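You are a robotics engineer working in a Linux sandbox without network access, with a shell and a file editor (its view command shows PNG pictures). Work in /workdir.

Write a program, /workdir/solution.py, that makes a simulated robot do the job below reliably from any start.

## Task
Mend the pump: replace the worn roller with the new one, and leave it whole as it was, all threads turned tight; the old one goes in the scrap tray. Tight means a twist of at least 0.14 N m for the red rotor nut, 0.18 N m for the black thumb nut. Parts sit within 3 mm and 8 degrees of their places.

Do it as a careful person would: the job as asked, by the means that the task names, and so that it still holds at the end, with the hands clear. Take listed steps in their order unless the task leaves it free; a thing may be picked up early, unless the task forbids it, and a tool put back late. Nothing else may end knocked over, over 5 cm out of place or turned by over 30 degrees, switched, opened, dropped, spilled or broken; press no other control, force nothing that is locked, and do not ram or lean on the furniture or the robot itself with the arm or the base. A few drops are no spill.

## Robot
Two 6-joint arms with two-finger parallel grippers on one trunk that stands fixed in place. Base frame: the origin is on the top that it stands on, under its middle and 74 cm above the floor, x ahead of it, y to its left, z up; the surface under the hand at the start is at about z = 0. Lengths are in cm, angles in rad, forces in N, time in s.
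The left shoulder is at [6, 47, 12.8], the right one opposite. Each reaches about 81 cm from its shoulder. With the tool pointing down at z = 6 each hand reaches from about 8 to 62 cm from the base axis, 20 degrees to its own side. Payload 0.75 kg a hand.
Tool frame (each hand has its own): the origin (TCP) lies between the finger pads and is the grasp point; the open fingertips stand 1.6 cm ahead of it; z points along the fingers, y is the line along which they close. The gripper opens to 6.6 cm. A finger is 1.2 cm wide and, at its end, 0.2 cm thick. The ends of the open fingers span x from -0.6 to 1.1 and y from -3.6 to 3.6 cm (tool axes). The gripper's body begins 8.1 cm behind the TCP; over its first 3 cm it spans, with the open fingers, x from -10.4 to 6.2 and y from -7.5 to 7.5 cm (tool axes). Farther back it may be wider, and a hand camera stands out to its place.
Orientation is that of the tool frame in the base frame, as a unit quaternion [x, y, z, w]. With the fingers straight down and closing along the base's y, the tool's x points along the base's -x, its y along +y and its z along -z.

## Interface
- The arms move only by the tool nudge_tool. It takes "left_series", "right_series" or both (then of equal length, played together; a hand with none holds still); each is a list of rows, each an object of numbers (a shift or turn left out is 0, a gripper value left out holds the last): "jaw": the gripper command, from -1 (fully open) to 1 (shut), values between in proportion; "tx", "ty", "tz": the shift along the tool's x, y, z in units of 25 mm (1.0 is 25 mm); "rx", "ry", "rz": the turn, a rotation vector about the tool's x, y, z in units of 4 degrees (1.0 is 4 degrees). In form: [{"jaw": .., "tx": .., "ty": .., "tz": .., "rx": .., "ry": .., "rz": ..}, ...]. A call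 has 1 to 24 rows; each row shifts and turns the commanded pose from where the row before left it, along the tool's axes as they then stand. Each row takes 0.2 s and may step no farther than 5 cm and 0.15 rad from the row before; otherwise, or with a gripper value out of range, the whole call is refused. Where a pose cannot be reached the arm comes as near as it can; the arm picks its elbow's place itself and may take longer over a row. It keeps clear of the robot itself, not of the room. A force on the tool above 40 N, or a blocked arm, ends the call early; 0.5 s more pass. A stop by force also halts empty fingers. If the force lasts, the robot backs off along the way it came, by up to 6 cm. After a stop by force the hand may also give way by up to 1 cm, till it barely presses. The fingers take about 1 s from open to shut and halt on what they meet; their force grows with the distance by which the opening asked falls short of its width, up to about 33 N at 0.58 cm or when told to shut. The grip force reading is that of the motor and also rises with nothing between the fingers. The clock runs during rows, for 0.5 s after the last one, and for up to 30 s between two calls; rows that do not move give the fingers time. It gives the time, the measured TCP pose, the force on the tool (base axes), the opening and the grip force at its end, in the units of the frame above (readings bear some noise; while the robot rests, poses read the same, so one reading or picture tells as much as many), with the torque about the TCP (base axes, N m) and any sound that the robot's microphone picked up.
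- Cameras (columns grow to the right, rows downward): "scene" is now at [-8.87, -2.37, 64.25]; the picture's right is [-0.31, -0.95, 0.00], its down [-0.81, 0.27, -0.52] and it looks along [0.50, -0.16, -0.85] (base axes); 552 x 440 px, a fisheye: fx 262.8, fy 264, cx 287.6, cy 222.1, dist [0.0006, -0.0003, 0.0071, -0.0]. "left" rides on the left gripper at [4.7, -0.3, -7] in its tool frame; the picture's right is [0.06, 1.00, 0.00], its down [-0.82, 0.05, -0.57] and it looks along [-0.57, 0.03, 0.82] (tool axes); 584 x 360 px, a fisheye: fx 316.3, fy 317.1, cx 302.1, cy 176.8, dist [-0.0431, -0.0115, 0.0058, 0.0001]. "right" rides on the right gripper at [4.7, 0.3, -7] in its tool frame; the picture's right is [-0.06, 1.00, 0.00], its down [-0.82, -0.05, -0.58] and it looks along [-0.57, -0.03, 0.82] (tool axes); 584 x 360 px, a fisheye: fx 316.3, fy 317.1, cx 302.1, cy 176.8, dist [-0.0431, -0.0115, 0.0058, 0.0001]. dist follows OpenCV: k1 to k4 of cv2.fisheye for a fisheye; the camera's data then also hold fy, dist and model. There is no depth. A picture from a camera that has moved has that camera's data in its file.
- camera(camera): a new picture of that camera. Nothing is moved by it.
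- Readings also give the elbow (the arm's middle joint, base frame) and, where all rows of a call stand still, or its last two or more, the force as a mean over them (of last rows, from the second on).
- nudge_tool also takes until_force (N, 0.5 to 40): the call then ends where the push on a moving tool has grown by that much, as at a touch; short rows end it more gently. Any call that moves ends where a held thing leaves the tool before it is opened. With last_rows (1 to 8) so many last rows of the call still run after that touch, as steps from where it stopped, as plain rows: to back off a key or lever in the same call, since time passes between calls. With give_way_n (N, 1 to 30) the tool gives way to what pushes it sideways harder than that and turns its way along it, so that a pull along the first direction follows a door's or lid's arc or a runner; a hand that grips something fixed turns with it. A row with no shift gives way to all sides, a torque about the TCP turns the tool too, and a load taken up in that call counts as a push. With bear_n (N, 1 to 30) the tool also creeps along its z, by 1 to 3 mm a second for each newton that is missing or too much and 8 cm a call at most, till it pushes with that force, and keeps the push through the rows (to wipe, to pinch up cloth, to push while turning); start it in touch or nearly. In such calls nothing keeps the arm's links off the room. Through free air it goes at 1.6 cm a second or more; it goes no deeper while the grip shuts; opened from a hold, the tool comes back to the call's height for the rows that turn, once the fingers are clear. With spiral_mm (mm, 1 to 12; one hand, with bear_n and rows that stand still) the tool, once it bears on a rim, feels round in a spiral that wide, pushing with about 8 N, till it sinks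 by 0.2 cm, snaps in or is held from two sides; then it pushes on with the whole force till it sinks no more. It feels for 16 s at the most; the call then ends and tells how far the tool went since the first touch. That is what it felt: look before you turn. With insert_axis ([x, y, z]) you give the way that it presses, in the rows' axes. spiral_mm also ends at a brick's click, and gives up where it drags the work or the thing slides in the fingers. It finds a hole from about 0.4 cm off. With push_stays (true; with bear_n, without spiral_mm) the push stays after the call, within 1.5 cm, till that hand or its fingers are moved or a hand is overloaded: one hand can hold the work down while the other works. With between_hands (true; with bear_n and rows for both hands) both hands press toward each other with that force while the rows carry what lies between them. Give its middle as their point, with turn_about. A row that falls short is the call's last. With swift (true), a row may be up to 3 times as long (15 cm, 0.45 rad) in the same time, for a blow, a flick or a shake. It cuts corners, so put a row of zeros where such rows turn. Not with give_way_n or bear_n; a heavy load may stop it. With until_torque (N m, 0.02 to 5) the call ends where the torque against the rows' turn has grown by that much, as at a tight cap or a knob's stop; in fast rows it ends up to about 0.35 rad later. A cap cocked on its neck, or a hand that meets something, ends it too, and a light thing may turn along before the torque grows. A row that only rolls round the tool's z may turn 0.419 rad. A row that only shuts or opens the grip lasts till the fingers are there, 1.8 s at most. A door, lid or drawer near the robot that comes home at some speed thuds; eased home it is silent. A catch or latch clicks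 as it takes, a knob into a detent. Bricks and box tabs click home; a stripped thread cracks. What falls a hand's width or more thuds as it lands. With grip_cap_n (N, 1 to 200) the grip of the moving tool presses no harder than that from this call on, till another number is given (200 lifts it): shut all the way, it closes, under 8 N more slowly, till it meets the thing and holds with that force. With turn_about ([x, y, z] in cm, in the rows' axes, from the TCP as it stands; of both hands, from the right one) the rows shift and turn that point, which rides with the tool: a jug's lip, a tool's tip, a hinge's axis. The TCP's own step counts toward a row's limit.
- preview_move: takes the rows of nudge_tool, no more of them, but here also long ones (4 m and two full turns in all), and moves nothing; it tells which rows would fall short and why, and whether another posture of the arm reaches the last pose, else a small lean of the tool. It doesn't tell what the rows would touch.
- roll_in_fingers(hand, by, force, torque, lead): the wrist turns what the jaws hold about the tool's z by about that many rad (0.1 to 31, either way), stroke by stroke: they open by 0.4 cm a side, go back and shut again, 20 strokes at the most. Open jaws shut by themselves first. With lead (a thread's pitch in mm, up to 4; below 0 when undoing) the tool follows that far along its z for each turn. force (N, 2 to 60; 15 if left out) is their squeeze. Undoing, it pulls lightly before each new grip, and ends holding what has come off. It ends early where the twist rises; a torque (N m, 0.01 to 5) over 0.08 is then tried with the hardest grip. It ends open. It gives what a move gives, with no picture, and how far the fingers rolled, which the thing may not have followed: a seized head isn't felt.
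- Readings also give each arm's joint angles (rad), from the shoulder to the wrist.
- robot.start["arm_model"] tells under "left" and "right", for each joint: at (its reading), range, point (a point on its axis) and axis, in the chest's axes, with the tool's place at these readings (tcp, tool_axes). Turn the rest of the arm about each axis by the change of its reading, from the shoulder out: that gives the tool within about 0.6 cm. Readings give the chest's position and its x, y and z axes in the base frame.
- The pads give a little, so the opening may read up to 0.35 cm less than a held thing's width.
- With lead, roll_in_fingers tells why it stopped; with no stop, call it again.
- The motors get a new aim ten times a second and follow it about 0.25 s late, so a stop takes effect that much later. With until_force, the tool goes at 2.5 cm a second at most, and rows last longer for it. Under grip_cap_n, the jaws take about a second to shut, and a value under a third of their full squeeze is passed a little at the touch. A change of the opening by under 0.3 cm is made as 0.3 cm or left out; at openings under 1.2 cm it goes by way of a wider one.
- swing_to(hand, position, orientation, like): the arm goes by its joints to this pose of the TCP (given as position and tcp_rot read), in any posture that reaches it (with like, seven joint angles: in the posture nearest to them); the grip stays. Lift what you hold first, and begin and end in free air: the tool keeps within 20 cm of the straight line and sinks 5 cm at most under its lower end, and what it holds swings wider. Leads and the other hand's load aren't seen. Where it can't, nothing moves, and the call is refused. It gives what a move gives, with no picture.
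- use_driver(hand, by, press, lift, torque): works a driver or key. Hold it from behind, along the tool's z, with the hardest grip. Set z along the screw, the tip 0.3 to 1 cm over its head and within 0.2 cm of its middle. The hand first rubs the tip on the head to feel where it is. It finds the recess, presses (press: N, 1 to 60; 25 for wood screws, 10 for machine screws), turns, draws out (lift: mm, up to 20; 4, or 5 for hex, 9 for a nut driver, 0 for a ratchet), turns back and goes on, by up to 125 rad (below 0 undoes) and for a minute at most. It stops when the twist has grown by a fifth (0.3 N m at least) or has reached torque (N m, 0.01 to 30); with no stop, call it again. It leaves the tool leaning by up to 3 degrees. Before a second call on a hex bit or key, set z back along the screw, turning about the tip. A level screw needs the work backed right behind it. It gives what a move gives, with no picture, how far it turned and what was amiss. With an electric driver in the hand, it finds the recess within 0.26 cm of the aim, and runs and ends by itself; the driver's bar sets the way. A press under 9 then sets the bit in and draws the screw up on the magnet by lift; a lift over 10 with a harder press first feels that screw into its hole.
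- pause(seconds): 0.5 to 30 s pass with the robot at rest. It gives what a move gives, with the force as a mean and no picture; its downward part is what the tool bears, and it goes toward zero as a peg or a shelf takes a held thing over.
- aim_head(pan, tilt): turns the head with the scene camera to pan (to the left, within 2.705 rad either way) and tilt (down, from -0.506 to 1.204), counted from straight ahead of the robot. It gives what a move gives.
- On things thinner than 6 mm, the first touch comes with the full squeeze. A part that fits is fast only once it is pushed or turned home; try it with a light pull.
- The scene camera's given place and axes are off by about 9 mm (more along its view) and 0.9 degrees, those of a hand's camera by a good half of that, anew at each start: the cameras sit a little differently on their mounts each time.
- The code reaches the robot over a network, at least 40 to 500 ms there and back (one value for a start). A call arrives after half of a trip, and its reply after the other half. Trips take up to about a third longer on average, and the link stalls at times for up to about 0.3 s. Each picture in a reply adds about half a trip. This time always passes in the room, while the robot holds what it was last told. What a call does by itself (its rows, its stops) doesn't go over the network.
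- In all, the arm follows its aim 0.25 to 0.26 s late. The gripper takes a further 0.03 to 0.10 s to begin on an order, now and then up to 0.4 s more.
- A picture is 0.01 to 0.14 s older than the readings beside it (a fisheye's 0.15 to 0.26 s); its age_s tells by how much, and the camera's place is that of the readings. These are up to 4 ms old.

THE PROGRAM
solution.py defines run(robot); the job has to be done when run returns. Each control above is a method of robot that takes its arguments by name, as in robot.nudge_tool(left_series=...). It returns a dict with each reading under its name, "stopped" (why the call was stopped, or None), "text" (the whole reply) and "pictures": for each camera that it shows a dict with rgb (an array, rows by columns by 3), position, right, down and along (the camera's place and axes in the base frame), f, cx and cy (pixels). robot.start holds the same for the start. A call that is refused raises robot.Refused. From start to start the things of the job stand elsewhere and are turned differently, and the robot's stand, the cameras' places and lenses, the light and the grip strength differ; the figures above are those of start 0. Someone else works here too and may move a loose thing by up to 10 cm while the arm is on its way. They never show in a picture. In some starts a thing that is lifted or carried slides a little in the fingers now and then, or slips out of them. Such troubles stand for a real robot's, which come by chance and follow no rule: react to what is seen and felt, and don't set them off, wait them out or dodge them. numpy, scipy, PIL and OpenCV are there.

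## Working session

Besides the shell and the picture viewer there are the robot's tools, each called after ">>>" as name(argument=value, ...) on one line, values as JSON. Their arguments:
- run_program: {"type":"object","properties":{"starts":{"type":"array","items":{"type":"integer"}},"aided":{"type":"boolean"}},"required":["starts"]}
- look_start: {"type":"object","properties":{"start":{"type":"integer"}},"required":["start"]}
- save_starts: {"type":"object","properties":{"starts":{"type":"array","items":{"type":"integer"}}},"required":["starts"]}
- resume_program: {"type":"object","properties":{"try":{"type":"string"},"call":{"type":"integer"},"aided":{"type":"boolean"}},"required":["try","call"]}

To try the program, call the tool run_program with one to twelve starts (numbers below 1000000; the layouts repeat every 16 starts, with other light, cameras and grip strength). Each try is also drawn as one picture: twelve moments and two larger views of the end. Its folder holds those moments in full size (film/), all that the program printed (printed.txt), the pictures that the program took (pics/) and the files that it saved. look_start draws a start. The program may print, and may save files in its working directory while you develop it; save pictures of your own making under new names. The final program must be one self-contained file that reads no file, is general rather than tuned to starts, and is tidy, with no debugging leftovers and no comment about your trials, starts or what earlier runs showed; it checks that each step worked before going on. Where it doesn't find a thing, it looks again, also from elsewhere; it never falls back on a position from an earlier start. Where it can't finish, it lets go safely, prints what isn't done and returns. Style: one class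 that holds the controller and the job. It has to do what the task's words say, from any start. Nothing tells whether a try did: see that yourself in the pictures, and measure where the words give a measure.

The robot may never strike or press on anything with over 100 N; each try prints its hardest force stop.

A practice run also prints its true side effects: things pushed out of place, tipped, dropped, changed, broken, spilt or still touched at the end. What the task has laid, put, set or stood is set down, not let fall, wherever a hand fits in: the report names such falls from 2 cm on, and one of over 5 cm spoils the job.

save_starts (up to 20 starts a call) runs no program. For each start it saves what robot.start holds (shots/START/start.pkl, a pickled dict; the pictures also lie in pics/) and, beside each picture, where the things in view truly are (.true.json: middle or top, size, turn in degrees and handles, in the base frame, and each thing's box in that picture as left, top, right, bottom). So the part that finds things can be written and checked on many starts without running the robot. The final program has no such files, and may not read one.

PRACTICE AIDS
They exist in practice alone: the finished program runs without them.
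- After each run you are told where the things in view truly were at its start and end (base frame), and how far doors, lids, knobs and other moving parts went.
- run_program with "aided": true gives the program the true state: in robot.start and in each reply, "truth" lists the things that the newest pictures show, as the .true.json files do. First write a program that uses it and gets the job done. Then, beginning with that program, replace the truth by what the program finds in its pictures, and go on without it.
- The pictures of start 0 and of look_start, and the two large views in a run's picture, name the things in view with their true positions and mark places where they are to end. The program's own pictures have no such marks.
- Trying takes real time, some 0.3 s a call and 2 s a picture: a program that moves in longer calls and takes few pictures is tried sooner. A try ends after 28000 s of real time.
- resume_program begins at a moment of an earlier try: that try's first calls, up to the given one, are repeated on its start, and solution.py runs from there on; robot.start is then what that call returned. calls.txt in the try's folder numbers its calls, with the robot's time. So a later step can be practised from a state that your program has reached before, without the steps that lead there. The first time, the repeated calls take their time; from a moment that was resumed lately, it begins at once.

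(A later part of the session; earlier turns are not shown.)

```bash
cd /workdir; sed -n 420,900p final.py
```

```text
        offsets, found = seek_edges(view, pixels[seen], normals[seen], edges[3][seen], reach)
        used = seen[found]
        points, normals = edges[0][used], normals[used]
        targets = pixels[used] + offsets[found, None] * normals
        for _ in range(4):
            now = project(view, apply(placed, points))
            misses = ((targets - now) * normals).sum(1)
            slopes = np.stack([((project(view, apply(placed, points + step)) - now) * normals).sum(1) * 1e4
                               for step in np.eye(3) * 1e-4], 1)
            jacobian = np.c_[slopes, np.cross(points, slopes)]
            weights = edges[4][used] / (1 + edges[4][used] * (misses / max(0.7, reach / 3)) ** 2) ** 2
            information = known + jacobian.T @ (weights[:, None] * jacobian)
            pull = jacobian.T @ (weights * misses) + known @ untwist(inv(placed) @ expected)
            placed = placed @ twist(np.linalg.solve(information, pull))
    good = edges[4][used] * misses ** 2 < 1.2
    result = SimpleNamespace(placed=placed, spread=np.linalg.inv(information), count=int(good.sum()),
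                             share=good.sum() / len(seen))
    return result


def match(view, solids, expected, spread, span=0, starts=()):
    """Fits a part's pose in the pump's frame, from the expected one and from other likely starts."""
    to_camera, fits, axes = inv(view.camera), [], np.kron(np.eye(2), expected[:3, :3])
    spread = axes.T @ spread @ axes
    for start in [expected, *starts]:
        start = to_camera @ start
        if span:
            before, after = slide(view, outline(solids, inv(start)[:3, 3]), start, span)
            start = shifted(start, np.linalg.norm(start[:3, 3]) * (after - before))
        fits.append(fit(view, lambda eye: outline(solids, eye), to_camera @ expected, spread, start, (6, 4, 3, 2)))
    best = max(fits, key=lambda found: found.count)
    best.place = view.camera @ best.placed
    return best


# ---------------------------------------------------------------- the bench seen from above

CELL = 0.25
GRID = np.stack(np.meshgrid(np.arange(-34, 26, CELL), np.arange(-42, 42, CELL), indexing="ij"), -1)
BENCH_RGB = np.array([95.0, 120.0, 143.0])


def grown(mask, cells):
    return cv2.dilate(mask.astype(np.uint8), np.ones((3, 3), np.uint8), iterations=cells) > 0


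def hulls(mask):
    result = np.zeros(mask.shape, np.uint8)
    for contour in cv2.findContours(mask.astype(np.uint8), cv2.RETR_EXTERNAL, cv2.CHAIN_APPROX_SIMPLE)[0]:
        cv2.fillConvexPoly(result, cv2.convexHull(contour), 1)
    return result > 0


def bench_map(view, height):
    """Masks over GRID, at this height, of what is in sight and of the colours there."""
    points = apply(inv(view.camera), np.dstack([GRID, np.full(GRID.shape[:2], height)]))
    pixels = project(view, points)
    seen = in_sight(view, pixels) & (points[..., 2] > 0.4 * np.linalg.norm(points, axis=-1))
    rgb = sample(view.rgb, pixels)
    lit = rgb[seen & (GRID[..., 0] < 14) & (rgb.sum(-1) > 150) & (rgb[..., 2] > 1.12 * rgb[..., 0])]
    if len(lit) > 200:
        rgb = rgb * BENCH_RGB / np.median(lit, 0)
    total = rgb.sum(-1) + 30
    cold, warm, light = (rgb[..., 2] - rgb[..., 0]) / total, (rgb[..., 0] - rgb[..., 1]) / total, total / 388
    shade = light / cv2.morphologyEx(light, cv2.MORPH_CLOSE, np.ones((17, 17), np.uint8))
    hue = -cold / np.maximum(warm, 0.01)
    masks = {"bench": (cold > 0.07) & (cold < 0.22) & (light > 0.35), "blue": cold > 0.27,
             "black": (shade < 0.65) & (cold > -0.06) & (cold < 0.15) & (warm < 0.05),
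             "red": (warm > 0.1) & (hue < 1.3), "white": (np.abs(cold) < 0.06) & (light > 0.7),
             "amber": (cold < -0.1) & (cold > -0.34) & (warm < 0.2), "yellow": (cold < -0.34) & (warm < 0.22),
             "brown": (shade < 0.8) & (warm > 0.04) & (hue > 1.35) & (hue < 2.55), "seen": seen}
    nuts = cv2.blur((masks["black"] | masks["red"]).astype(np.float32), (11, 11)) > 0.36
    masks["white"] &= ~grown(nuts, 2)
    masks["yellow"] = ~grown(~hulls(grown(masks["yellow"] & seen, 2)), 2)
    return {name: mask & seen for name, mask in masks.items()}


def patches(masks, colour, area, anywhere=False):
    """The poses of patches of a colour that have about this area, with y along their length.

    Unless they may be anywhere, white and black ones need bare bench around them.
    """
    mask = grown(~grown(~binary_fill_holes(grown(masks[colour], 2)), 3), 1)
    count, labels = cv2.connectedComponents(mask.astype(np.uint8))
    found = []
    for label in range(1, count):
        patch = labels == label
        if not 0.3 < patch.sum() * CELL ** 2 / area < 3.2:
            continue
        spreads, axes = np.linalg.eigh(np.cov(GRID[patch].T))
        around = grown(patch, 6) & ~grown(patch, 3)
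        alone = masks["bench"][around].sum() >= 0.3 * masks["seen"][around].sum()
        if spreads[1] < 0.4 * area + 0.5 and (alone or anywhere or colour not in ("white", "black")):
            found.append(pose([*GRID[patch].mean(0), 0], UP * np.arctan2(-axes[0, 1], axes[1, 1])))
    return found


def leaflet_foot(masks):
    """The pose of the leaflet's foot behind the pump, with x toward its back."""
    pale = masks["seen"] & ~masks["bench"] & ~masks["yellow"]
    behind = np.ones(GRID.shape[:2], bool)
    for cells in range(3, 24):
        behind &= np.roll(pale, -cells, 0)
    points = GRID[masks["bench"] & behind & np.roll(masks["white"], -4, 0) & (GRID[..., 0] > 5) & (GRID[..., 0] < 20)]
    if len(points) < 20:
        return None
    lines = [(slope, x) for slope in np.linspace(-0.3, 0.3, 31) for x in np.arange(5, 20, 0.25)]
    near = [np.abs(points[:, 0] - x - slope * points[:, 1]) < 0.5 for slope, x in lines]
    points = points[max(near, key=np.sum)]
    slope, x = np.polyfit(points[:, 1], points[:, 0], 1)
    return pose([x, 0, 0], -UP * np.arctan(slope))


# ---------------------------------------------------------------- the pump and its parts

POSTS = (np.array([0.0, 6.0]), np.array([0.0, -6.0]))
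PIN_CIRCLE = 1.9
PINS = [PIN_CIRCLE * np.array([np.cos(angle), np.sin(angle)]) for angle in np.arange(4) * np.pi / 2]
FRAME = [slab((5.5, 7.5), 0.25, -0.25, 5.0, "steel", weight=0.4, bevel=0.25),
         slab((1.2, 9.9), 0.1, 0.0, 0.4), cylinder(4.0, 5.0, 8.4, "dark", arc=0.98, weight=0.5),
         cylinder(2.8, 5.0, 6.2), cylinder(2.75, 6.2, 8.4), cylinder(0.3, 8.4, 10.3, "any", weight=0.5, bevel=0.1)]
for post in POSTS:
    FRAME += [cylinder(0.7, 5.0, 11.3, at=post), cylinder(0.3, 11.3, 13.1, "any", post, weight=0.5, bevel=0.1)]
TRAY_HALF = np.array([4.1, 5.3])
TRAY_WALLS = [slab(TRAY_HALF * (1 - axis) + 0.5, 0.5, 0.0, 2.8, at=side * axis * TRAY_HALF)
              for axis in np.eye(2) for side in (-1, 1)]
TRAY_FLOOR = 0.4
THREAD = 0.6
PITCH = 0.1
ANY_YAW = np.radians(np.arange(-180, 180, 15))


def make_part(name, solids, colour, width, seat, **details):
    """A part, with its origin under its middle.

    It first meets its pin entry above where it comes to rest. The TCP takes it grip above its origin and ahead
    beyond its axis. It looks the same when turned by period (0 if round), and is then gripped at one
    of yaws. After a fall it may lie tipped by any of tips. A nut is tight from the twist tight on.
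    """
    return SimpleNamespace(**{"ahead": 0.0, "period": 0.0, "yaws": ANY_YAW, "tips": (), "tight": None, **details},
                           name=name, solids=solids, colour=colour, width=width, seat=pose(seat), place=pose(seat),
                           height=max(solid.top for solid in solids), middle=(solids[0].bottom + solids[0].top) / 2,
                           area=3.3 * np.prod(solids[0].half), state="fitted")


def make_nut(name, colour, seat, tight):
    head, insert = ("red", "not red") if colour == "red" else ("dark", "light")
    solids = [cylinder(1.33, 0.6, 1.8, head, weight=0.12), cylinder(0.8, 0.0, 0.6, "any", weight=0.5),
              cylinder(0.8, 1.8, 1.8, insert), cylinder(0.31, 1.8, 1.8, "dark", weight=0.5),
              cylinder(0.31, 0.0, 0.0, "dark", weight=0.5)]
    return make_part(name, solids, colour, 2.7, seat, entry=0.4, grip=2.25, tips=np.radians([45, 90, 180]), tight=tight)


def make_roller(name, colour):
    solids = [cylinder(0.85, 0.03, 2.14, "any"), cylinder(0.82, 2.2, 2.2, "any", weight=0.5),
              cylinder(0.35, 2.12, 2.12, "dark", weight=0.3)]
    return make_part(name, solids, colour, 1.7, (0, 0, 6.2), entry=2.9, grip=2.5, ahead=0.25, tips=np.radians([90]))


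def make_parts():
    parts = [make_nut("left thumb nut", "black", (*POSTS[0], 12.1), 0.18),
             make_nut("right thumb nut", "black", (*POSTS[1], 12.1), 0.18),
             make_part("guard", [slab((2.69, 7.49), 0.8, 0.0, 0.78, "amber")], "amber", 5.4, (0, 0, 11.3),
                       entry=1.8, grip=1.6, ahead=0.2, period=np.pi, yaws=np.radians([-90, 90])),
             make_nut("rotor nut", "red", (0, 0, 9.3), 0.14),
             make_part("disc", [cylinder(2.71, 0.0, 0.8, "blue")], "blue", 5.4, (0, 0, 8.5),
                       entry=1.8, grip=1.75, ahead=0.2, period=np.pi / 2, yaws=np.radians([-135, -45, 45, 135])),
             make_roller("worn roller", "brown"), make_roller("new roller", "white")]
    parts[-1].state, parts[-1].place = "loose", None
    return {part.name: part for part in parts}


def match_part(view, part, guess, spread, span=8, starts=()):
    """Fits a part's pose. The guard's long sides fit anywhere along it, so its ends are sought too."""
    if part.name == "guard":
        starts = [*starts, *(guess @ pose([0, step, 0]) for step in np.linspace(-3.15, 3.15, 10))]
    return match(view, part.solids, guess, spread, span, starts)


def tipped(part, spot, tip):
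    """The pose of a part that rests on a spot, tipped by this angle about the spot's y axis."""
    turned = pose(turn=[0, tip, 0]) @ pose(-UP * part.middle)
    return spot @ raised(turned, -lowest(turned, corners(part.solids)))


def spot_under(part, place):
    return pose([*apply(place, UP * part.middle)[:2], lowest(place, corners(part.solids))], UP * yaw_of(place))


def grasp_at(part, place, yaw, *leans):
    """The tool's pose to take a part, with the yaw counted from the part's."""
    behind = part.grip - part.middle if tilt(place) < 0.3 else 1.0
    tool = pointing_down(apply(place, UP * part.middle), yaw_of(place) + yaw, *leans) @ pose([-part.ahead, 0, -behind])
    return raised(tool, max(lowest(place, corners(part.solids)) - lowest(tool, FINGER_TIP), 0))


def askew(grasp):
    """The angle between a held part's axis and the fingers."""
    return np.pi - tilt(grasp)


def rotor_solids(bare=None):
    """The rollers and pins in the rotor's frame; one pin may be bare."""
    solids = [cylinder(0.75, 6.2, 8.5), cylinder(0.3, 8.5, 10.3)]
    for index, pin in enumerate(PINS):
        solids.append(cylinder(0.2, 9.1, 9.1, "any", pin, weight=0.5))
        if index == bare:
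            solids.append(cylinder(0.28, 6.2, 9.0, "any", pin))
        else:
            solids += [cylinder(0.85, 6.2, 8.4, at=pin), cylinder(0.28, 8.4, 9.0, at=pin)]
            solids += [cylinder(radius, 8.4, 8.4, "any", pin, weight=0.5) for radius in (0.85, 0.43)]
    return solids


def hole_yaw(view, disc):
    """By how much, within an eighth of a turn, the pin holes are turned from a disc's axes."""
    angles = np.arange(120) * 2 * np.pi / 120
    rings = np.stack([np.c_[radius * np.cos(angles), radius * np.sin(angles), np.full(120, 0.8)]
                      for radius in PIN_CIRCLE + np.linspace(-0.25, 0.25, 7)], 1)
    colours = np.log(sample(view.rgb, pixels_of(view, apply(disc, rings))) + 10)
    face = np.median(colours[(np.arange(120)[:, None] + np.arange(-9, 10)) % 120], axis=1)
    holes = np.clip(np.linalg.norm(colours - face, axis=-1) - 0.25, 0, 0.15).sum(1)
    return np.angle(holes @ np.exp(4j * angles)) / 4


def gripper_points(opening):
    """Points on the fingers, the gripper's body, its bracket and the wrist, in the tool's frame."""
    points = [[x, side * min(opening / 2 + y, 7.5), 1.6 - back] for side in (-1, 1) for back in (0, 1, 2, 3.5, 5, 7)
              for x in (-0.2 - 0.37 * back, 0.9 + 0.3 * back) for y in (0.1 * back, 0.3 + 0.6 * back)]
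    for z in (-8.1, -11.0):
        points += [[x, y, z] for x in np.linspace(-4, 6.2, 7) for y in np.linspace(-7.5, 7.5, 9)]
        points += [[x, y, z] for x in np.linspace(-10.4, -5.5, 4) for y in np.linspace(-4, 4, 5)]
    points += [[x, y, -6.0] for x in (3.2, 6.2) for y in (-2, 0, 2)]
    points += [[5 * np.cos(angle), 5 * np.sin(angle), z] for angle in np.arange(8) * np.pi / 4 for z in (-15, -19, -23)]
    return np.array(points)


GRIPPER_BODY = np.array([point for point in gripper_points(FULL_OPENING) if point[2] < -5.5])

# ---------------------------------------------------------------- the controller and the job

ROLL_LIMIT = 2.95
TRAVEL_HEIGHT = 17.5
CLUTTER_HEIGHT = 7.5
HEAD_AIMS = ((0.0, 1.0), (-0.5, 1.1), (0.5, 1.1))
# Whence a hand looks: at the pump (x, y toward its own side, z, yaw), and for things on the bench (x, y, yaw).
PUMP_VIEWS = ((-8, 5, 21, 0.0), (-3, 4, 19, 0.0), (-5, 8, 18, -0.8), (-1, 9, 18, -1.4), (-3, 5, 19, 0.5))
BENCH_VIEWS = ((5, -4, 0.0), (4, -22, 0.0), (-9, -16, 0.0), (-8, -34, 0.0), (-20, -22, 0.0), (-12, -10, np.pi),
               (4, 22, 0.0), (-9, 16, 0.0), (-20, 22, 0.0), (-12, 10, np.pi))
LEANS = np.radians([0, 15, -15, 22, -22, 28, -28, -36, 45])
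SIDE_LEANS = np.radians([0, 10, -10])
# A part that is held far askew is put down nearly upright or, failing that, on its side.
TIPS = np.radians([0, 12, -12, 24, -24, 90, -90, 100, -100, 110, -110])
TRIES = 5
# Errors that are learnt: the pump's x, y and yaw, then for each arm six joint offsets, two sags and
# the camera's mount.
ARM_SPREAD = np.r_[0.03, 0.02, 0.02, 0.07, 0.05, 0.04, 0.004, 0.004, [0.5] * 3, [0.008] * 3]
LOCAL_SPREAD = scatter(0.04, 0.04, 0.04, 0.002, 0.002, 0.002)
# By how much a joint's command leads it while it moves down or up, with the hand 40 cm out.
LEADS = np.array([[-4, -38, -16, -4, -7, -5], [4, -2, 3, 4, 7, 5]]) / 1000
# Nearer to its shoulder than this, the hand makes the upper arm lean back, where a wall may be.
LEAST_STRETCH = 30.0


def jaw_for(opening):
    return float(np.clip(1 - 2 * opening / FULL_OPENING, -1, 1))


class PumpMender:
    """Drives the arms and does the job. A step that goes wrong raises a RuntimeError and is tried anew."""

    def __init__(self, robot):
        self.robot = robot
        self.reading = robot.start
        self.parts = make_parts()
        self.leaflet = pose([7, 0, 0])  # Till the leaflet is seen, all that is behind the pump is kept clear of.
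        self.tray = None
        self.rotor = np.eye(4)
        self.worn_pin = None
        self.setbacks = 0
        self.free = np.zeros(GRID.shape[:2], bool)
        self.errors = np.r_[30.0, 0.0, 0.0, np.zeros(2 * len(ARM_SPREAD))]
        self.scene_fix = inv(self.pump_pose())
        self.spread = np.diag(np.r_[1.5, 1.5, 0.03, ARM_SPREAD, ARM_SPREAD] ** 2)
        self.arms = {}
        for index, hand in enumerate(HANDS):
            self.arms[hand] = SimpleNamespace(
                chain=make_chain(robot.start["arm_model"][hand], robot.start["chest position"]),
                slot=3 + index * len(ARM_SPREAD) + np.arange(len(ARM_SPREAD)),
                mount=inv(self.read_pose(hand)) @ make_view(robot.start["pictures"][hand]).given,
                command=None, leads=LEADS.copy(), local=np.eye(4), holds=None, grasp=None, unsure=False,
                mounted=False, resting=False)

    # ------------------------------------------------------------ readings and their errors

    def call(self, control, **arguments):
        self.reading = getattr(self.robot, control)(**arguments)
        return self.reading

    def read_pose(self, hand):
        return pose(self.reading[hand + "_position"], Rotation.from_quat(self.reading[hand + "_tcp_rot"]).as_matrix())

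    def angles(self, hand):
        return np.array(self.reading[hand + "_joint angles"])[JOINTS]

    def opening(self, hand):
        return self.reading[hand + "_gripper_width"]

    def pump_pose(self, errors=None):
        errors = self.errors if errors is None else errors
        return pose([errors[0], errors[1], 0], UP * errors[2])

    def joint_errors(self, hand, angles, errors):
        own = errors[self.arms[hand].slot]
        levers = -forward(self.arms[hand].chain, angles)[1][2, 1:3]
        return own[:6] + np.r_[0, own[6:8] * (levers - [45, 33]) / 10, 0, 0, 0]

    def modelled(self, hand, read, errors):
        """Where the tool is by the learnt errors, when it is read at this pose."""
        chain, angles = self.arms[hand].chain, self.angles(hand)
        true = forward(chain, angles + self.joint_errors(hand, angles, errors))[0]
        return inv(self.pump_pose(errors)) @ true @ inv(forward(chain, angles)[0]) @ read

    def tool(self, hand):
        return self.modelled(hand, self.read_pose(hand), self.errors) @ self.arms[hand].local

    def mount(self, hand, errors=None):
        errors = self.errors if errors is None else errors
        return self.arms[hand].mount @ twist(errors[self.arms[hand].slot[8:]])

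    def angles_for(self, hand, goal, near=None, least_bend=0.24):
        """The joint readings at which the tool truly has this pose, and by how much they miss it."""
        arm = self.arms[hand]
        near = self.angles(hand) if near is None else near
        goal = self.pump_pose() @ goal @ inv(arm.local)
        true, miss = inverse(arm.chain, goal, near + self.errors[arm.slot[:6]], least_bend)
        return true - self.joint_errors(hand, true, self.errors), miss

    def aim(self, hand):
        """The joint angles that are commanded."""
        arm = self.arms[hand]
        return inverse(arm.chain, arm.command, self.angles(hand), 0.1)[0]

    # ------------------------------------------------------------ moving

    def leads(self, hand, angles):
        """The band of leads within which the joints stick; the shoulder's grows with its load."""
        arm = self.arms[hand]
        return arm.leads * [1, -forward(arm.chain, angles)[1][2, 1] / 40, 1, 1, 1, 1]

    def rows(self, start, poses, jaw=None):
        rows = []
        for goal in poses:
            step = untwist(inv(start) @ goal) / np.repeat([2.5, np.radians(4)], 3)
            rows.append(dict(zip(("tx", "ty", "tz", "rx", "ry", "rz"), map(float, step))))
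            if jaw is not None:
                rows[-1]["jaw"] = jaw_for(jaw)
            start = goal
        return rows

    def send(self, hand, poses, jaw=None):
        """Commands these poses (as read, base frame) one after the other."""
        arm = self.arms[hand]
        steps, start = [], arm.command
        for goal in poses:
            way = gap(start, goal)
            count = int(max(np.linalg.norm(way[:3]) / 4.5, np.linalg.norm(way[3:]) / 0.145)) + 1
            steps += [moved(start, way * (index + 1) / count) for index in range(count)]
            start = goal
        rows, arm.command = self.rows(arm.command, steps, jaw), None
        for first in range(0, len(rows), 24):
            reply = self.call("nudge_tool", **{hand + "_series": rows[first:first + 24]})
            if reply["stopped"] or "out of reach" in reply["text"]:
                break
        else:
            arm.command = start
        if arm.holds and self.opening(hand) < 0.7 * self.parts[arm.holds].width:
            self.lose(hand)
        if reply["stopped"]:
            raise RuntimeError(f"the {hand} arm was stopped: {reply['stopped']}")
        return arm.command is not None

    def resume_command(self, hand):
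        """Commands the pose at which the arm stays as it is."""
        arm = self.arms[hand]
        angles, _ = inverse(arm.chain, self.read_pose(hand), self.angles(hand))
        angles = angles + self.leads(hand, angles).mean(0)
        angles[2] = max(angles[2], 0.3)
        command = forward(arm.chain, angles)[0]
        self.call("swing_to", hand=hand, position=command[:3, 3].tolist(),
                  orientation=Rotation.from_matrix(command[:3, :3]).as_quat().tolist(),
                  like=np.insert(angles, 2, 0.0).tolist())
        arm.command = command

    def move(self, hand, *goals, jaw=None, pace=3.0):
        """Goes through these poses on straight lines, with the joints' friction made up for."""
        arm = self.arms[hand]
        if arm.command is None:
            self.resume_command(hand)
        start, arm.resting = self.tool(hand), False
        angles = self.angles_for(hand, start)[0]
        lead = self.aim(hand) - angles
        poses, run = [], np.zeros(6)
        for goal in goals:
            roll = wrapped(self.angles_for(hand, goal, angles)[0][5])
            spin = (np.clip(roll, -ROLL_LIMIT, ROLL_LIMIT) - angles[5]) * arm.chain.sense
            goal = rolled(goal, (np.clip(roll, -ROLL_LIMIT, ROLL_LIMIT) - roll) * arm.chain.sense)
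            way = gap(start, rolled(goal, -spin))
            count = int(max(np.linalg.norm(way[:3]) / pace, (np.linalg.norm(way[3:]) + abs(spin)) / 0.14)) + 1
            for part in np.arange(1, count + 1) / count:
                wanted = self.angles_for(hand, rolled(moved(start, way * part), spin * part), angles)[0]
                step, angles = wanted - angles, wanted
                run = np.where(run * step > 0, run + step, step)
                low, high = self.leads(hand, angles)
                if np.linalg.norm(way[:3]) < 1.2:
                    low, high = np.minimum(low, lead), np.maximum(high, lead)
                lead = np.clip(lead + 6 * step, low, high)
                poses.append(forward(arm.chain, angles + lead)[0])
            start = goal
        if not self.send(hand, poses + poses[-1:], jaw):
            return False
        lead = angles + lead - inverse(arm.chain, self.read_pose(hand), self.angles(hand))[0]
        for joint in np.flatnonzero((np.abs(run) > 0.04) & (angles[2] > 0.7)):
            side = int(run[joint] > 0)
            change = np.clip(lead[joint] - self.leads(hand, angles)[side, joint], -0.006, 0.006)
            arm.leads[side, joint] += 0.3 * change
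        return True

    def trim(self, hand, goal, point=(0, 0, 0), within=0.05, tries=5, height=np.inf):
        """Brings a point of the tool over its goal with the wrist, which sticks the least.

        The shoulder helps if the point is more than height too high or too low.
        """
        arm = self.arms[hand]
        for attempt in range(tries):
            error = gap(self.tool(hand) @ pose(point), goal @ pose(point))
            joints = [3, 4, 1] if abs(error[2]) > height else [3, 4]
            if np.linalg.norm(error[:2]) < within * (1 + 0.25 * attempt) and len(joints) == 2:
                return
            if arm.command is None or np.linalg.norm(error[:2]) > 0.4 or len(joints) == 3 and abs(error[2]) > 1.0:
                self.move(hand, goal, pace=1.0)
                continue
            angles, aim = self.angles(hand), self.aim(hand)
            tool, jacobian = forward(arm.chain, angles)
            levers = jacobian[:3] + np.cross(jacobian[3:].T, tool[:3, :3] @ point).T
            steps = np.linalg.solve(levers[:len(joints), joints], (self.pump_pose()[:3, :3] @ error[:3])[:len(joints)])
            edges = angles + np.array([[0.9, 0.1], [0.1, 0.9]]) @ self.leads(hand, angles)
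            for joint, step in zip(joints, steps):
                if abs(step) > 0.001:
                    aim[joint] = step + (max if step > 0 else min)(aim[joint], edges[int(step > 0), joint])
            self.send(hand, [forward(arm.chain, aim)[0]] * 2)

    def settle(self, hand, goal):
        """Makes up for what a move to this pose has missed."""
        self.trim(hand, goal, within=0.12, tries=4, height=0.25)

    def ease(self, hand):
        """Takes the load off an arm that presses on something."""
        arm = self.arms[hand]
        if arm.command is None:
            self.resume_command(hand)
        else:
            angles = self.angles(hand)
            self.send(hand, [forward(arm.chain, angles + self.leads(hand, angles).mean(0))[0]])

    def roll(self, hand):
        """The wrist's angle, clockwise from above."""
        return self.angles(hand)[5] * self.arms[hand].chain.sense

    def twirl(self, hand, roll, opening, place=None, rate=0.41, **options):
        """Sets the fingers, then turns the wrist alone to this angle.

        The other joints creep meanwhile; given a place, they are made to creep toward it, and to
        stand in for the elbow, which hardly does.
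        """
        arm = self.arms[hand]
        if arm.command is None:
            self.resume_command(hand)
        angles, aim = self.angles(hand), self.aim(hand)
        if place is not None:
            wanted = self.angles_for(hand, pointing_down(place, yaw_of(self.tool(hand))))[0]
```

```bash
cd /workdir; sed -n 900,1330p final.py
```

```text
            wanted = self.angles_for(hand, pointing_down(place, yaw_of(self.tool(hand))))[0]
            jacobian = forward(arm.chain, angles)[1] * np.c_[[1, 1, 1, 8, 8, 8]]
            costs = jacobian.T @ jacobian
            steps = np.linalg.solve(costs + np.diag([0, 0, 60, 0, 0, 0]), costs @ (wanted - angles))
            low, high = self.leads(hand, angles)
            aim[:5] = (angles + np.clip((low + high) / 2 + 2.5 * steps, low, high))[:5]
        start, angle = forward(arm.chain, aim)[0], roll - aim[5] * arm.chain.sense
        count = int(abs(angle) / rate) + 1
        rows = [] if place is None else self.rows(arm.command, [start])
        rows += [{"jaw": jaw_for(opening)}] + [{"rz": float(angle / count / np.radians(4))}] * count
        reply = self.call("nudge_tool", **{hand + "_series": rows}, **options)
        arm.command = None if reply["stopped"] or "out of reach" in reply["text"] else rolled(start, angle)
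        return reply

    def set_jaw(self, hand, opening, **options):
        self.call("nudge_tool", **{hand + "_series": [{"jaw": jaw_for(opening)}]}, **options)
        return self.opening(hand)

    # ------------------------------------------------------------ looking

    def picture(self, hand):
        """A picture from a hand, with the camera's and the tool's pose and the fingers masked."""
        arm = self.arms[hand]
        view = make_view(self.robot.camera(camera=hand)["pictures"][hand])
        view.hand, view.read = hand, view.given @ inv(arm.mount)
        view.opening = self.opening(hand)
        self.place_view(view)
        return view

    def place_view(self, view):
        view.tool = self.modelled(view.hand, view.read, self.errors) @ self.arms[view.hand].local
        view.camera = view.tool @ self.mount(view.hand)
        from_tool, view.hidden = inv(self.mount(view.hand)), 0 * view.hidden
        for side in (-1, 1):
            wedge = np.vstack([FINGER_TIP, FINGER_INNER_EDGE, FINGER_OUTER_EDGE, [-3.0, 0.8, -6.0], [2.0, 0.5, -6.0]])
            root = [[x, y, z] for x, z in ((2.1, -2.7), (3.0, -4.0), (0, -6.0)) for y in (0.4, 4.5)]
            hide(view, apply(from_tool, on_finger(wedge, side, view.opening)))
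            hide(view, apply(from_tool, on_finger(root, side, view.opening)))

    def learn(self, predict, hand, view, edges_from, floor, span=0, least=(40, 0.55), shifts=()):
        """Fits an outline whose pose in the camera's frame follows from the errors, and updates these."""
        expected = predict(self.errors)
        jacobian = np.zeros((6, len(self.errors)))
        for index in np.r_[0:3, self.arms[hand].slot]:
            nearby = predict(self.errors + 1e-5 * np.eye(len(self.errors))[index])
            jacobian[:, index] = untwist(inv(expected) @ nearby) / 1e-5
        spread = jacobian @ self.spread @ jacobian.T + floor
        starts = [expected]
        if span:
            before, after = slide(view, edges_from(inv(expected)[:3, 3]), expected, span)
            starts = [pose(turn=np.cross(before, after)) @ expected, pose(10 * (after - before)) @ expected]
            starts += [shifted(expected, shift) for shift in shifts]
        reaches = (12, 8, 5, 3, 2) if span else (5, 3, 2)
        best = max((fit(view, edges_from, expected, spread, start, reaches) for start in starts), key=lambda f: f.count)
        step, known = untwist(inv(expected) @ best.placed), np.linalg.inv(spread)
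        if best.count < least[0] or best.share < least[1] or step @ known @ step > 80:
            return None
        gain = self.spread @ jacobian.T @ known
        self.errors = self.errors + gain @ step
        self.spread = self.spread - gain @ (spread - best.spread) @ gain.T
        return best.placed

    def learn_mount(self, view):
        """Finds how the camera sits on the hand from the fingers' outline."""
        bare = SimpleNamespace(**{**vars(view), "hidden": 0 * view.hidden})
        placed = self.learn(lambda errors: inv(self.mount(view.hand, errors)), view.hand, bare,
                            lambda eye: finger_outline(view.opening), scatter(0.01, 0.01, 0.01, 0.001, 0.001, 0.001),
                            span=40, least=(88, 0.88), shifts=0.5 * (np.array(list(np.ndindex(3, 3, 3))) - 1))
        self.place_view(view)
        return placed is not None

    def pump_solids(self):
        """The pump as it now is; the parts on it have some play, and count for less."""
        solids = list(FRAME)
        for part in self.parts.values():
            if part.state == "fitted" and "roller" not in part.name:
                height = (part.place if part.tight else part.seat)[2, 3]
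                solids += set_at(part.solids, np.r_[part.seat[:2, 3], height], 0.4)
        return solids

    def past_load(self, view):
        """The picture with what its hand holds masked."""
        arm = self.arms[view.hand]
        return without(view, self.parts[arm.holds].solids, view.tool @ arm.grasp) if arm.holds else view

    def sight_pump(self, view, span=0):
        """Corrects the arm's pose by the pump's outline in its picture."""
        hand, arm, solids = view.hand, self.arms[view.hand], self.pump_solids()
        carry = view.tool[:3, :3]
        lever = np.block([[carry, np.cross(view.tool[:3, 3], carry.T).T], [np.zeros((3, 3)), carry]])
        placed = self.learn(lambda errors: inv(self.modelled(hand, view.read, errors) @ self.mount(hand, errors)),
                            hand, self.past_load(view), lambda eye: outline(solids, eye),
                            lever @ LOCAL_SPREAD @ lever.T, span)
        if placed is None:
            return False
        arm.local = inv(self.modelled(hand, view.read, self.errors)) @ inv(placed) @ inv(self.mount(hand))
        self.place_view(view)
        return True

    def sight_rotor(self, view, bare=None, search=False):
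        """Measures how the rotor is turned."""
        angles = np.radians(np.arange(-45, 45, 6) if search else [-10, -5, 5, 10])
        starts, spread = [rolled(self.rotor, angle) for angle in angles], scatter(0.03, 0.03, 0.03, 0.001, 0.001, 0.1)
        found = match(self.past_load(view), rotor_solids(bare), self.rotor, spread, starts=starts)
        if found.count < 40 or found.share < 0.62:
            return False
        self.rotor = pose(turn=UP * heading(found.place))
        return True

    def best_fit(self, view, part, fits):
        """The part's pose by the best of some fits, if that is a good one. The first is the likeliest."""
        found = max(fits, key=lambda found: (found.count >= 20) * (found.share + 0.08 * (found is fits[0])))
        if found.count < 20 or found.share < 0.66:
            return None
        return rolled(found.place, hole_yaw(view, found.place)) if part.name == "disc" else found.place

    def sight_part(self, view, part, guess, spread, span=8, starts=()):
        """The part's pose if it is seen near the guess."""
        return self.best_fit(view, part, [match_part(view, part, guess, spread, span, starts)])

    def sight_loose(self, view, part, spots):
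        """The pose of a loose part if it is seen near one of these spots, upright or fallen over."""
        def fit_at(spot, guess):
            uneven = 0.008 if spot[2, 3] < 1 else 0.1
            found = match_part(view, part, guess, scatter(1.5, 1.5, 0.3, uneven, uneven, 0.1), 14)
            found.share *= found.count >= 20 and apply(found.place, UP * part.middle)[2] > spot[2, 3] - 0.5
            return found

        upright, fallen = max((fit_at(spot, spot) for spot in spots), key=lambda found: min(found.share, 0.85)), []
        if upright.share < 0.85:
            fallen = [fit_at(spot, tipped(part, rolled(spot, yaw), tip))
                      for spot in spots for tip in part.tips for yaw in (ANY_YAW[::2] if tip < 3 else [0])]
        return self.best_fit(view, part, [upright] + [found for found in fallen if found.share > 0.78])

    def check_load(self, view):
        """Measures how the held part sits in the fingers, and gives its pose."""
        arm = self.arms[view.hand]
        part, guess, spread = self.parts[arm.holds], view.tool @ arm.grasp, scatter(0.3, 0.3, 0.3, 0.1, 0.1, 0.03)
        place = self.best_fit(view, part, [match(view, part.solids, guess, spread / 25),
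                                           match_part(view, part, guess, spread)])
        if place is None:
            slid = [view.tool @ pose([x, 0, 1.3 + z], [0, pivot, 0]) @ pose([0, 0, -1.3]) @ arm.grasp
                    for x in (-0.5, 0, 0.5) for z in (-0.5, 0, 0.5) for pivot in (-0.5, -0.2, 0, 0.2, 0.5)]
            place = self.sight_part(view, part, guess, 9 * spread, 12, slid)
        if place is None:
            arm.unsure = True
            raise RuntimeError(f"the {part.name} doesn't sit in the fingers as it should")
        arm.grasp, arm.unsure = inv(view.tool) @ place, False
        return place

    def lose(self, hand):
        arm = self.arms[hand]
        part, arm.holds = self.parts[arm.holds], None
        part.state, part.place = "lost", self.tool(hand) @ arm.grasp
        raise RuntimeError(f"the {part.name} slipped out of the fingers")

    def scene_view(self):
        view = make_view(self.robot.camera(camera="scene")["pictures"]["scene"])
        view.camera = self.scene_fix @ view.given
        ball = 6.0 * unit(np.array(list(np.ndindex(3, 3, 3))) - 1.0)
        for hand, arm in self.arms.items():
            tool = self.tool(hand)
            joints = [*apply(inv(self.pump_pose()), [arm.chain.points[0], self.reading[hand + "_elbow"]]),
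                      apply(tool, -19 * UP)]
            links = [np.vstack([start + ball, end + ball]) for start, end in zip(joints, joints[1:])]
            load = [apply(tool @ arm.grasp, corners(self.parts[arm.holds].solids))] if arm.holds else []
            for points in links + load + [apply(tool, 1.15 * gripper_points(FULL_OPENING))]:
                hide(view, apply(inv(view.camera), points))
        return view

    def bench_masks(self, view, height):
        """What a picture shows of the bench, without the pump, the robot and the leaflet."""
        masks = bench_map(without(view, self.pump_solids() + self.robot_solids(7.0)), height)
        before = apply(inv(self.leaflet), np.dstack([GRID, 0 * GRID[..., 0]]))
        before = (before[..., 0] < 0.3 * height) | grown(masks["bench"], 10) & (np.abs(before[..., 1]) > 15)
        return {name: mask & before for name, mask in masks.items()}

    def robot_solids(self, up_to=40.0):
        feet = [cylinder(11.0, 0.0, 12.0, at=(3, side * 47)) for side in (-1, 1)]
        return set_at([cylinder(5.5, 0.0, 7.0), cylinder(3.0, 0.0, up_to)] + feet, inv(self.pump_pose())[:3, 3])

    # ------------------------------------------------------------ choosing poses

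    def shoulder(self, hand):
        return apply(inv(self.pump_pose()), self.arms[hand].chain.points[0])[:2]

    def stretch(self, hand, place):
        return np.linalg.norm(np.asarray(place)[:2] - self.shoulder(hand))

    def bearing(self, hand, place):
        """The yaw at which the wrist is in the middle of its range."""
        return np.arctan2(*(np.asarray(place)[:2] - self.shoulder(hand))[::-1])

    def nearer_hand(self, place):
        return min(HANDS, key=lambda hand: self.stretch(hand, place))

    def reaches(self, hand, goal):
        """Whether the arm can come down to this pose from the height of travel."""
        angles, miss = self.angles_for(hand, goal, least_bend=0.5)
        if miss > 0.05 or abs(wrapped(angles[5])) > ROLL_LIMIT:
            return False
        return self.angles_for(hand, raised(goal, TRAVEL_HEIGHT - goal[2, 3]), angles)[1] < 0.3

    def overhang(self, goal):
        """How deep the gripper's body comes down where the bench isn't known to be bare."""
        body = apply(goal, GRIPPER_BODY)
        bare = sample(self.free.astype(np.uint8), ((body[:, :2] - GRID[0, 0]) / CELL)[:, ::-1])
        return (CLUTTER_HEIGHT - body[bare == 0, 2]).max(initial=0)

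    def clearance(self, goal, opening, but=None):
        """How near the gripper comes to other things on its way down to this pose."""
        points = apply(goal, gripper_points(opening))
        things = [(self.pump_solids() + self.robot_solids(), np.eye(4))]
        things += [(part.solids[:1], part.place) for part in self.parts.values()
                   if part.state == "loose" and part.place is not None and part is not but]
        if self.tray is not None:
            things.append((TRAY_WALLS, self.tray))
        gaps = [distance(solid, apply(inv(place), points)).min() for solids, place in things for solid in solids]
        board = apply(inv(self.leaflet), points)
        before = 0.87 * (0.55 * board[:, 2] - board[:, 0]) + np.maximum(np.abs(board[:, 1]) - 30, 0)
        return min(*gaps, before.min(), lowest(goal, GRIPPER_BODY))

    def choose(self, options, opening=None, but=None):
        """The hand and pose of the cheapest (cost, hand, pose) that is in reach and, given an opening, clear."""
        rated, best = [], (np.inf, None, None)
        for cost, hand, goal in options:
            if self.stretch(hand, goal[:3, 3]) < 70 and goal[2, 2] < -0.66:
                roll = wrapped(self.bearing(hand, goal[:3, 3]) - yaw_of(goal))
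                rated.append((cost + 0.1 * abs(roll - self.roll(hand)) + 0.1 * abs(roll), hand, goal))
        for cost, hand, goal in sorted(rated, key=lambda option: option[0]):
            if cost < best[0]:
                room = np.inf if opening is None else self.clearance(goal, opening, but)
                cost += 3 * max(1.5 - room, 0) ** 2 + 20 * max(0.2 - room, 0) + self.overhang(goal)
                if room > -0.2 - 0.1 * self.setbacks and cost < best[0] and self.reaches(hand, goal):
                    best = cost, hand, goal
        return best[1:]

    def grasps(self, part, place, hand):
        """Ways to take a loose part; those by its middle, along its axis and with this hand cost least."""
        options, upright = [], abs(place[2, 2]) > 0.95
        yaws = part.yaws if part.period or upright else (0, np.pi)
        sides = SIDE_LEANS if upright and not part.period else [0]
        offsets = np.unique(np.ptp(part.solids[0].half) * np.linspace(-1, 1, 5))
        for other in HANDS:
            leans = [0] if part.period and self.stretch(other, place[:3, 3]) < 50 else LEANS
            for offset, yaw, lean, side in product(offsets, yaws, leans, sides):
                goal = grasp_at(part, place @ pose([0, offset, 0]), yaw, lean, side)
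                angle = askew(inv(goal) @ place)
                cost = 6 * (other != hand) + 6 * (angle > 0.15 or offset != 0) + 10 * (angle + abs(side)) + abs(offset)
                options.append((cost, other, goal))
        return options

    def placings(self, hand, spot, keep_yaw=False, tips=(0,)):
        """The tool's poses that bring what it holds onto this spot, turned in any way that looks the same."""
        arm = self.arms[hand]
        part = self.parts[arm.holds]
        yaws = np.arange(0, 2 * np.pi - 0.1, part.period) if part.period else ANY_YAW
        return [(5 * (keep_yaw and yaw != 0) + 20 * abs(tip), hand,
                 tipped(part, rolled(spot, yaw), tip) @ inv(arm.grasp)) for yaw in yaws for tip in tips]

    # ------------------------------------------------------------ getting about

    def travel(self, hand, goal, opening=None):
        """Goes up, across and down, once the other arm is out of the way."""
        self.rest(HANDS[hand == "left"])
        self.cross(hand, goal, opening)

    def way_over(self, hand, goal):
        """The poses to pass before a goal: up to the height of travel, and not too near the shoulder."""
        now = self.tool(hand)
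        if apart(now, goal) < 1.5 and np.linalg.norm(gap(now, goal)[3:]) < 0.25:
            return [raised(goal, now[2, 3] - goal[2, 3])] if now[2, 3] > goal[2, 3] + 1 else []
        start, end = (raised(frame, max(TRAVEL_HEIGHT - frame[2, 3], 0)) for frame in (now, goal))
        middle = moved(start, gap(start, end) / 2)
        away = np.r_[middle[:2, 3] - self.shoulder(hand), 0]
        lacking = LEAST_STRETCH - np.linalg.norm(away)
        poses = [start] if start[2, 3] > now[2, 3] + 0.3 else []
        if lacking > 2:
            poses.append(shifted(middle, lacking * unit(away)))
        if end[2, 3] > goal[2, 3] + 0.3:
            poses.append(end)
        return poses

    def cross(self, hand, goal, opening=None):
        poses = self.way_over(hand, goal)
        for _ in range(2):
            if self.move(hand, *poses, goal, jaw=opening, pace=3.5):
                return
            poses = poses[-1:] if apart(self.tool(hand), goal) > 1.5 else []

    def rest(self, hand):
        if not self.arms[hand].resting:
            place = apply(inv(self.pump_pose()), [33, 32 if hand == "left" else -32, 25])
            self.cross(hand, pointing_down(place))
            self.arms[hand].resting = True

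    def look_from(self, hand, place, yaw):
        """A picture from over this place, or from as near to it as the arm comes."""
        away = np.asarray(place[:2]) - self.shoulder(hand)
        stretch = np.clip(np.linalg.norm(away), LEAST_STRETCH, 61.5 - 0.45 * place[2])
        place = np.r_[self.shoulder(hand) + stretch * unit(away), place[2]]
        self.travel(hand, pointing_down(place, yaw), None if self.arms[hand].holds else FULL_OPENING)
        return self.picture(hand)

    # ------------------------------------------------------------ finding things

    def find_pump(self):
        for hand in HANDS:
            self.rest(hand)
        for pan, down in HEAD_AIMS:
            self.call("aim_head", pan=pan, tilt=down)
            view = self.scene_view()
            guesses = [pose(patch[:3, 3], UP * wrapped(heading(patch), np.pi))
                       for patch in patches(bench_map(view, 12.0), "amber", self.parts["guard"].area)]
            spread = scatter(2, 2, 0.7, 0.012, 0.012, 0.05)
            fits = [match(view, self.pump_solids(), guess, spread, 10) for guess in guesses]
            best = max(fits, key=lambda found: found.count, default=None)
            if best and best.count > 80 and best.share > 0.5:
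                place = inv(self.scene_fix) @ best.place
                self.errors[:3] = *place[:2, 3], heading(place)
                view.camera = inv(best.placed)
                self.scene_fix = view.camera @ inv(view.given)
                foot = leaflet_foot(bench_map(without(view, self.pump_solids()), 0.0))
                self.leaflet = self.leaflet if foot is None else foot
                self.sight_tray(view)
                self.sight_bench(view)
                return
        raise RuntimeError("the pump isn't to be seen")

    def calibrate(self, hand):
        """Learns an arm's errors from the fingers and from the pump, seen from several sides."""
        side = 1 if hand == "left" else -1
        before = self.errors.copy(), self.spread.copy()
        lift, seen = self.setbacks * 1.0, 0
        for x, y, z, yaw in PUMP_VIEWS:
            view = self.look_from(hand, [x - lift, side * y, z + lift + 1.5 * (not seen)], side * yaw)
            if not self.arms[hand].mounted:
                self.arms[hand].mounted = self.learn_mount(view)
            seen += self.sight_pump(view, 16 if seen else 60)
        if seen < 4 or not self.arms[hand].mounted:
            (self.errors, self.spread), self.arms[hand].local, self.arms[hand].mounted = before, np.eye(4), False
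            raise RuntimeError(f"the {hand} hand's camera doesn't make out the pump")

    def sight_tray(self, view):
        found = patches(self.bench_masks(view, 2.0), "yellow", 90.0)
        if found:
            self.tray = found[0] if self.tray is None else min(found, key=lambda patch: apart(patch, self.tray))
        return bool(found)

    def sight_bench(self, view):
        """Notes where the bench is bare."""
        masks = self.bench_masks(view, 0.0)
        self.free = np.where(masks["seen"], masks["bench"], self.free)

    def survey(self, at_once=False):
        """Pictures of the bench from one place after another; the first may be taken with the arms as they are."""
        if at_once:
            yield self.scene_view()
        for hand in HANDS:
            self.rest(hand)
        yield self.scene_view()
        for x, y, yaw in BENCH_VIEWS:
            yield self.look_from(self.nearer_hand([x, y]), [x, y, TRAVEL_HEIGHT + 0.5], yaw)

    def spots_of(self, view, part, near):
        """Where a picture shows something like this part, nearest first; a lost part may lie on the pump."""
        found, solids = patches(self.bench_masks(view, 0.7 * part.height), part.colour, part.area), self.pump_solids()
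        for top in {solid.top for solid in solids if solid.half.min() > 2 and part.state == "lost"}:
            for patch in patches(bench_map(view, top + 0.7 * part.height), part.colour, part.area, anywhere=True):
                if top == max([0] + [solid.top for solid in solids if plan_distance(solid, patch[:3, 3]) < 0]):
                    found.append(raised(patch, top))
        others = [other.place for other in self.parts.values() if other is not part and other.place is not None
                  and (other.state == "loose" or other.state == "fitted" and other.colour == part.colour)]
        found = [patch for patch in found if all(apart(patch, other) > 1.5 for other in others)]
        turns = [wrapped(heading(patch) - yaw_of(near), np.pi) * (part.name == "guard") for patch in found]
        found = [pose(patch[:3, 3], UP * (yaw_of(near) + turn)) for patch, turn in zip(found, turns)]
        return sorted(found, key=lambda patch: apart(patch, near))

    def likely_spots(self, part):
        near, tried = np.eye(4) if part.place is None else part.place, []
        if part.state == "loose" and part.place is not None:
            yield part.place
        for view in self.survey():
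            for spot in self.spots_of(view, part, near)[:3]:
                if sum(apart(spot, other) < 2 for other in tried) < 2:
                    tried.append(spot)
                    yield spot

    def find(self, part, hand):
        """Brings a hand over a loose part, and measures how the part lies."""
        for guess in self.likely_spots(part):
            guess = guess if tilt(guess) < 0.5 else spot_under(part, guess)
            options = self.grasps(part, guess, hand)
            options += [(cost + 30, other, raised(goal, 3)) for cost, other, goal in options]
            taker, goal = self.choose(options, self.room_for(part), part)
            if taker is None:
                continue
            self.travel(taker, raised(goal, 7), FULL_OPENING)
            view = self.picture(taker)
            spots = [spot for spot in self.spots_of(view, part, guess)[:3] if apart(spot, guess) < 13]
            place = self.sight_loose(view, part, spots + [guess])
            if place is not None:
                part.state, part.place = "loose", place
                return
        part.state = "lost"
        raise RuntimeError(f"the {part.name} isn't to be found")

    def room_at(self, part, yaw):
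        """For each place on the bench, how far the part would lie from other things."""
        free = self.free.copy()
        for other in self.parts.values():
            if other.state == "loose" and other.place is not None:
                free &= plan_distance(other.solids[0], apply(inv(other.place), np.dstack([GRID, 0 * self.free]))) > 0.5
        room = cv2.distanceTransform(free.astype(np.uint8), cv2.DIST_L2, 5) * CELL
        ends = np.ptp(part.solids[0].half) / CELL * np.array([-np.sin(yaw), np.cos(yaw)])
        rooms = [np.roll(room, np.round(side * ends).astype(int), (0, 1)) for side in (-1, 0, 1)]
        return np.min(rooms, 0) - part.width / 2

    def free_place(self, hand, taker):
        """The tool's pose to set what it holds down on bare bench, within easy reach of the taker too."""
        part = self.parts[self.arms[hand].holds]
        view = self.scene_view()
        self.sight_tray(view)
        self.sight_bench(view)
        spots, now, options = GRID[::4, ::4].reshape(-1, 2), self.tool(hand)[:2, 3], []
        stretches = np.array([np.linalg.norm(spots - self.shoulder(other), axis=1) for other in (hand, taker)])
        handy = (stretches.max(0) < 54) & (stretches.min(0) > LEAST_STRETCH) & (spots[:, 0] > 9 - self.errors[0])
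        for yaw in np.radians([0, 45, 90, -45] if part.name == "guard" else [0]):
            room = self.room_at(part, yaw)[::4, ::4].ravel()
            costs = np.linalg.norm(spots - now, axis=1) + 6 * np.maximum(4.0 - room, 0) + np.maximum(spots[:, 0], 0)
            roomy = np.flatnonzero(handy & (room > 1.3))
```

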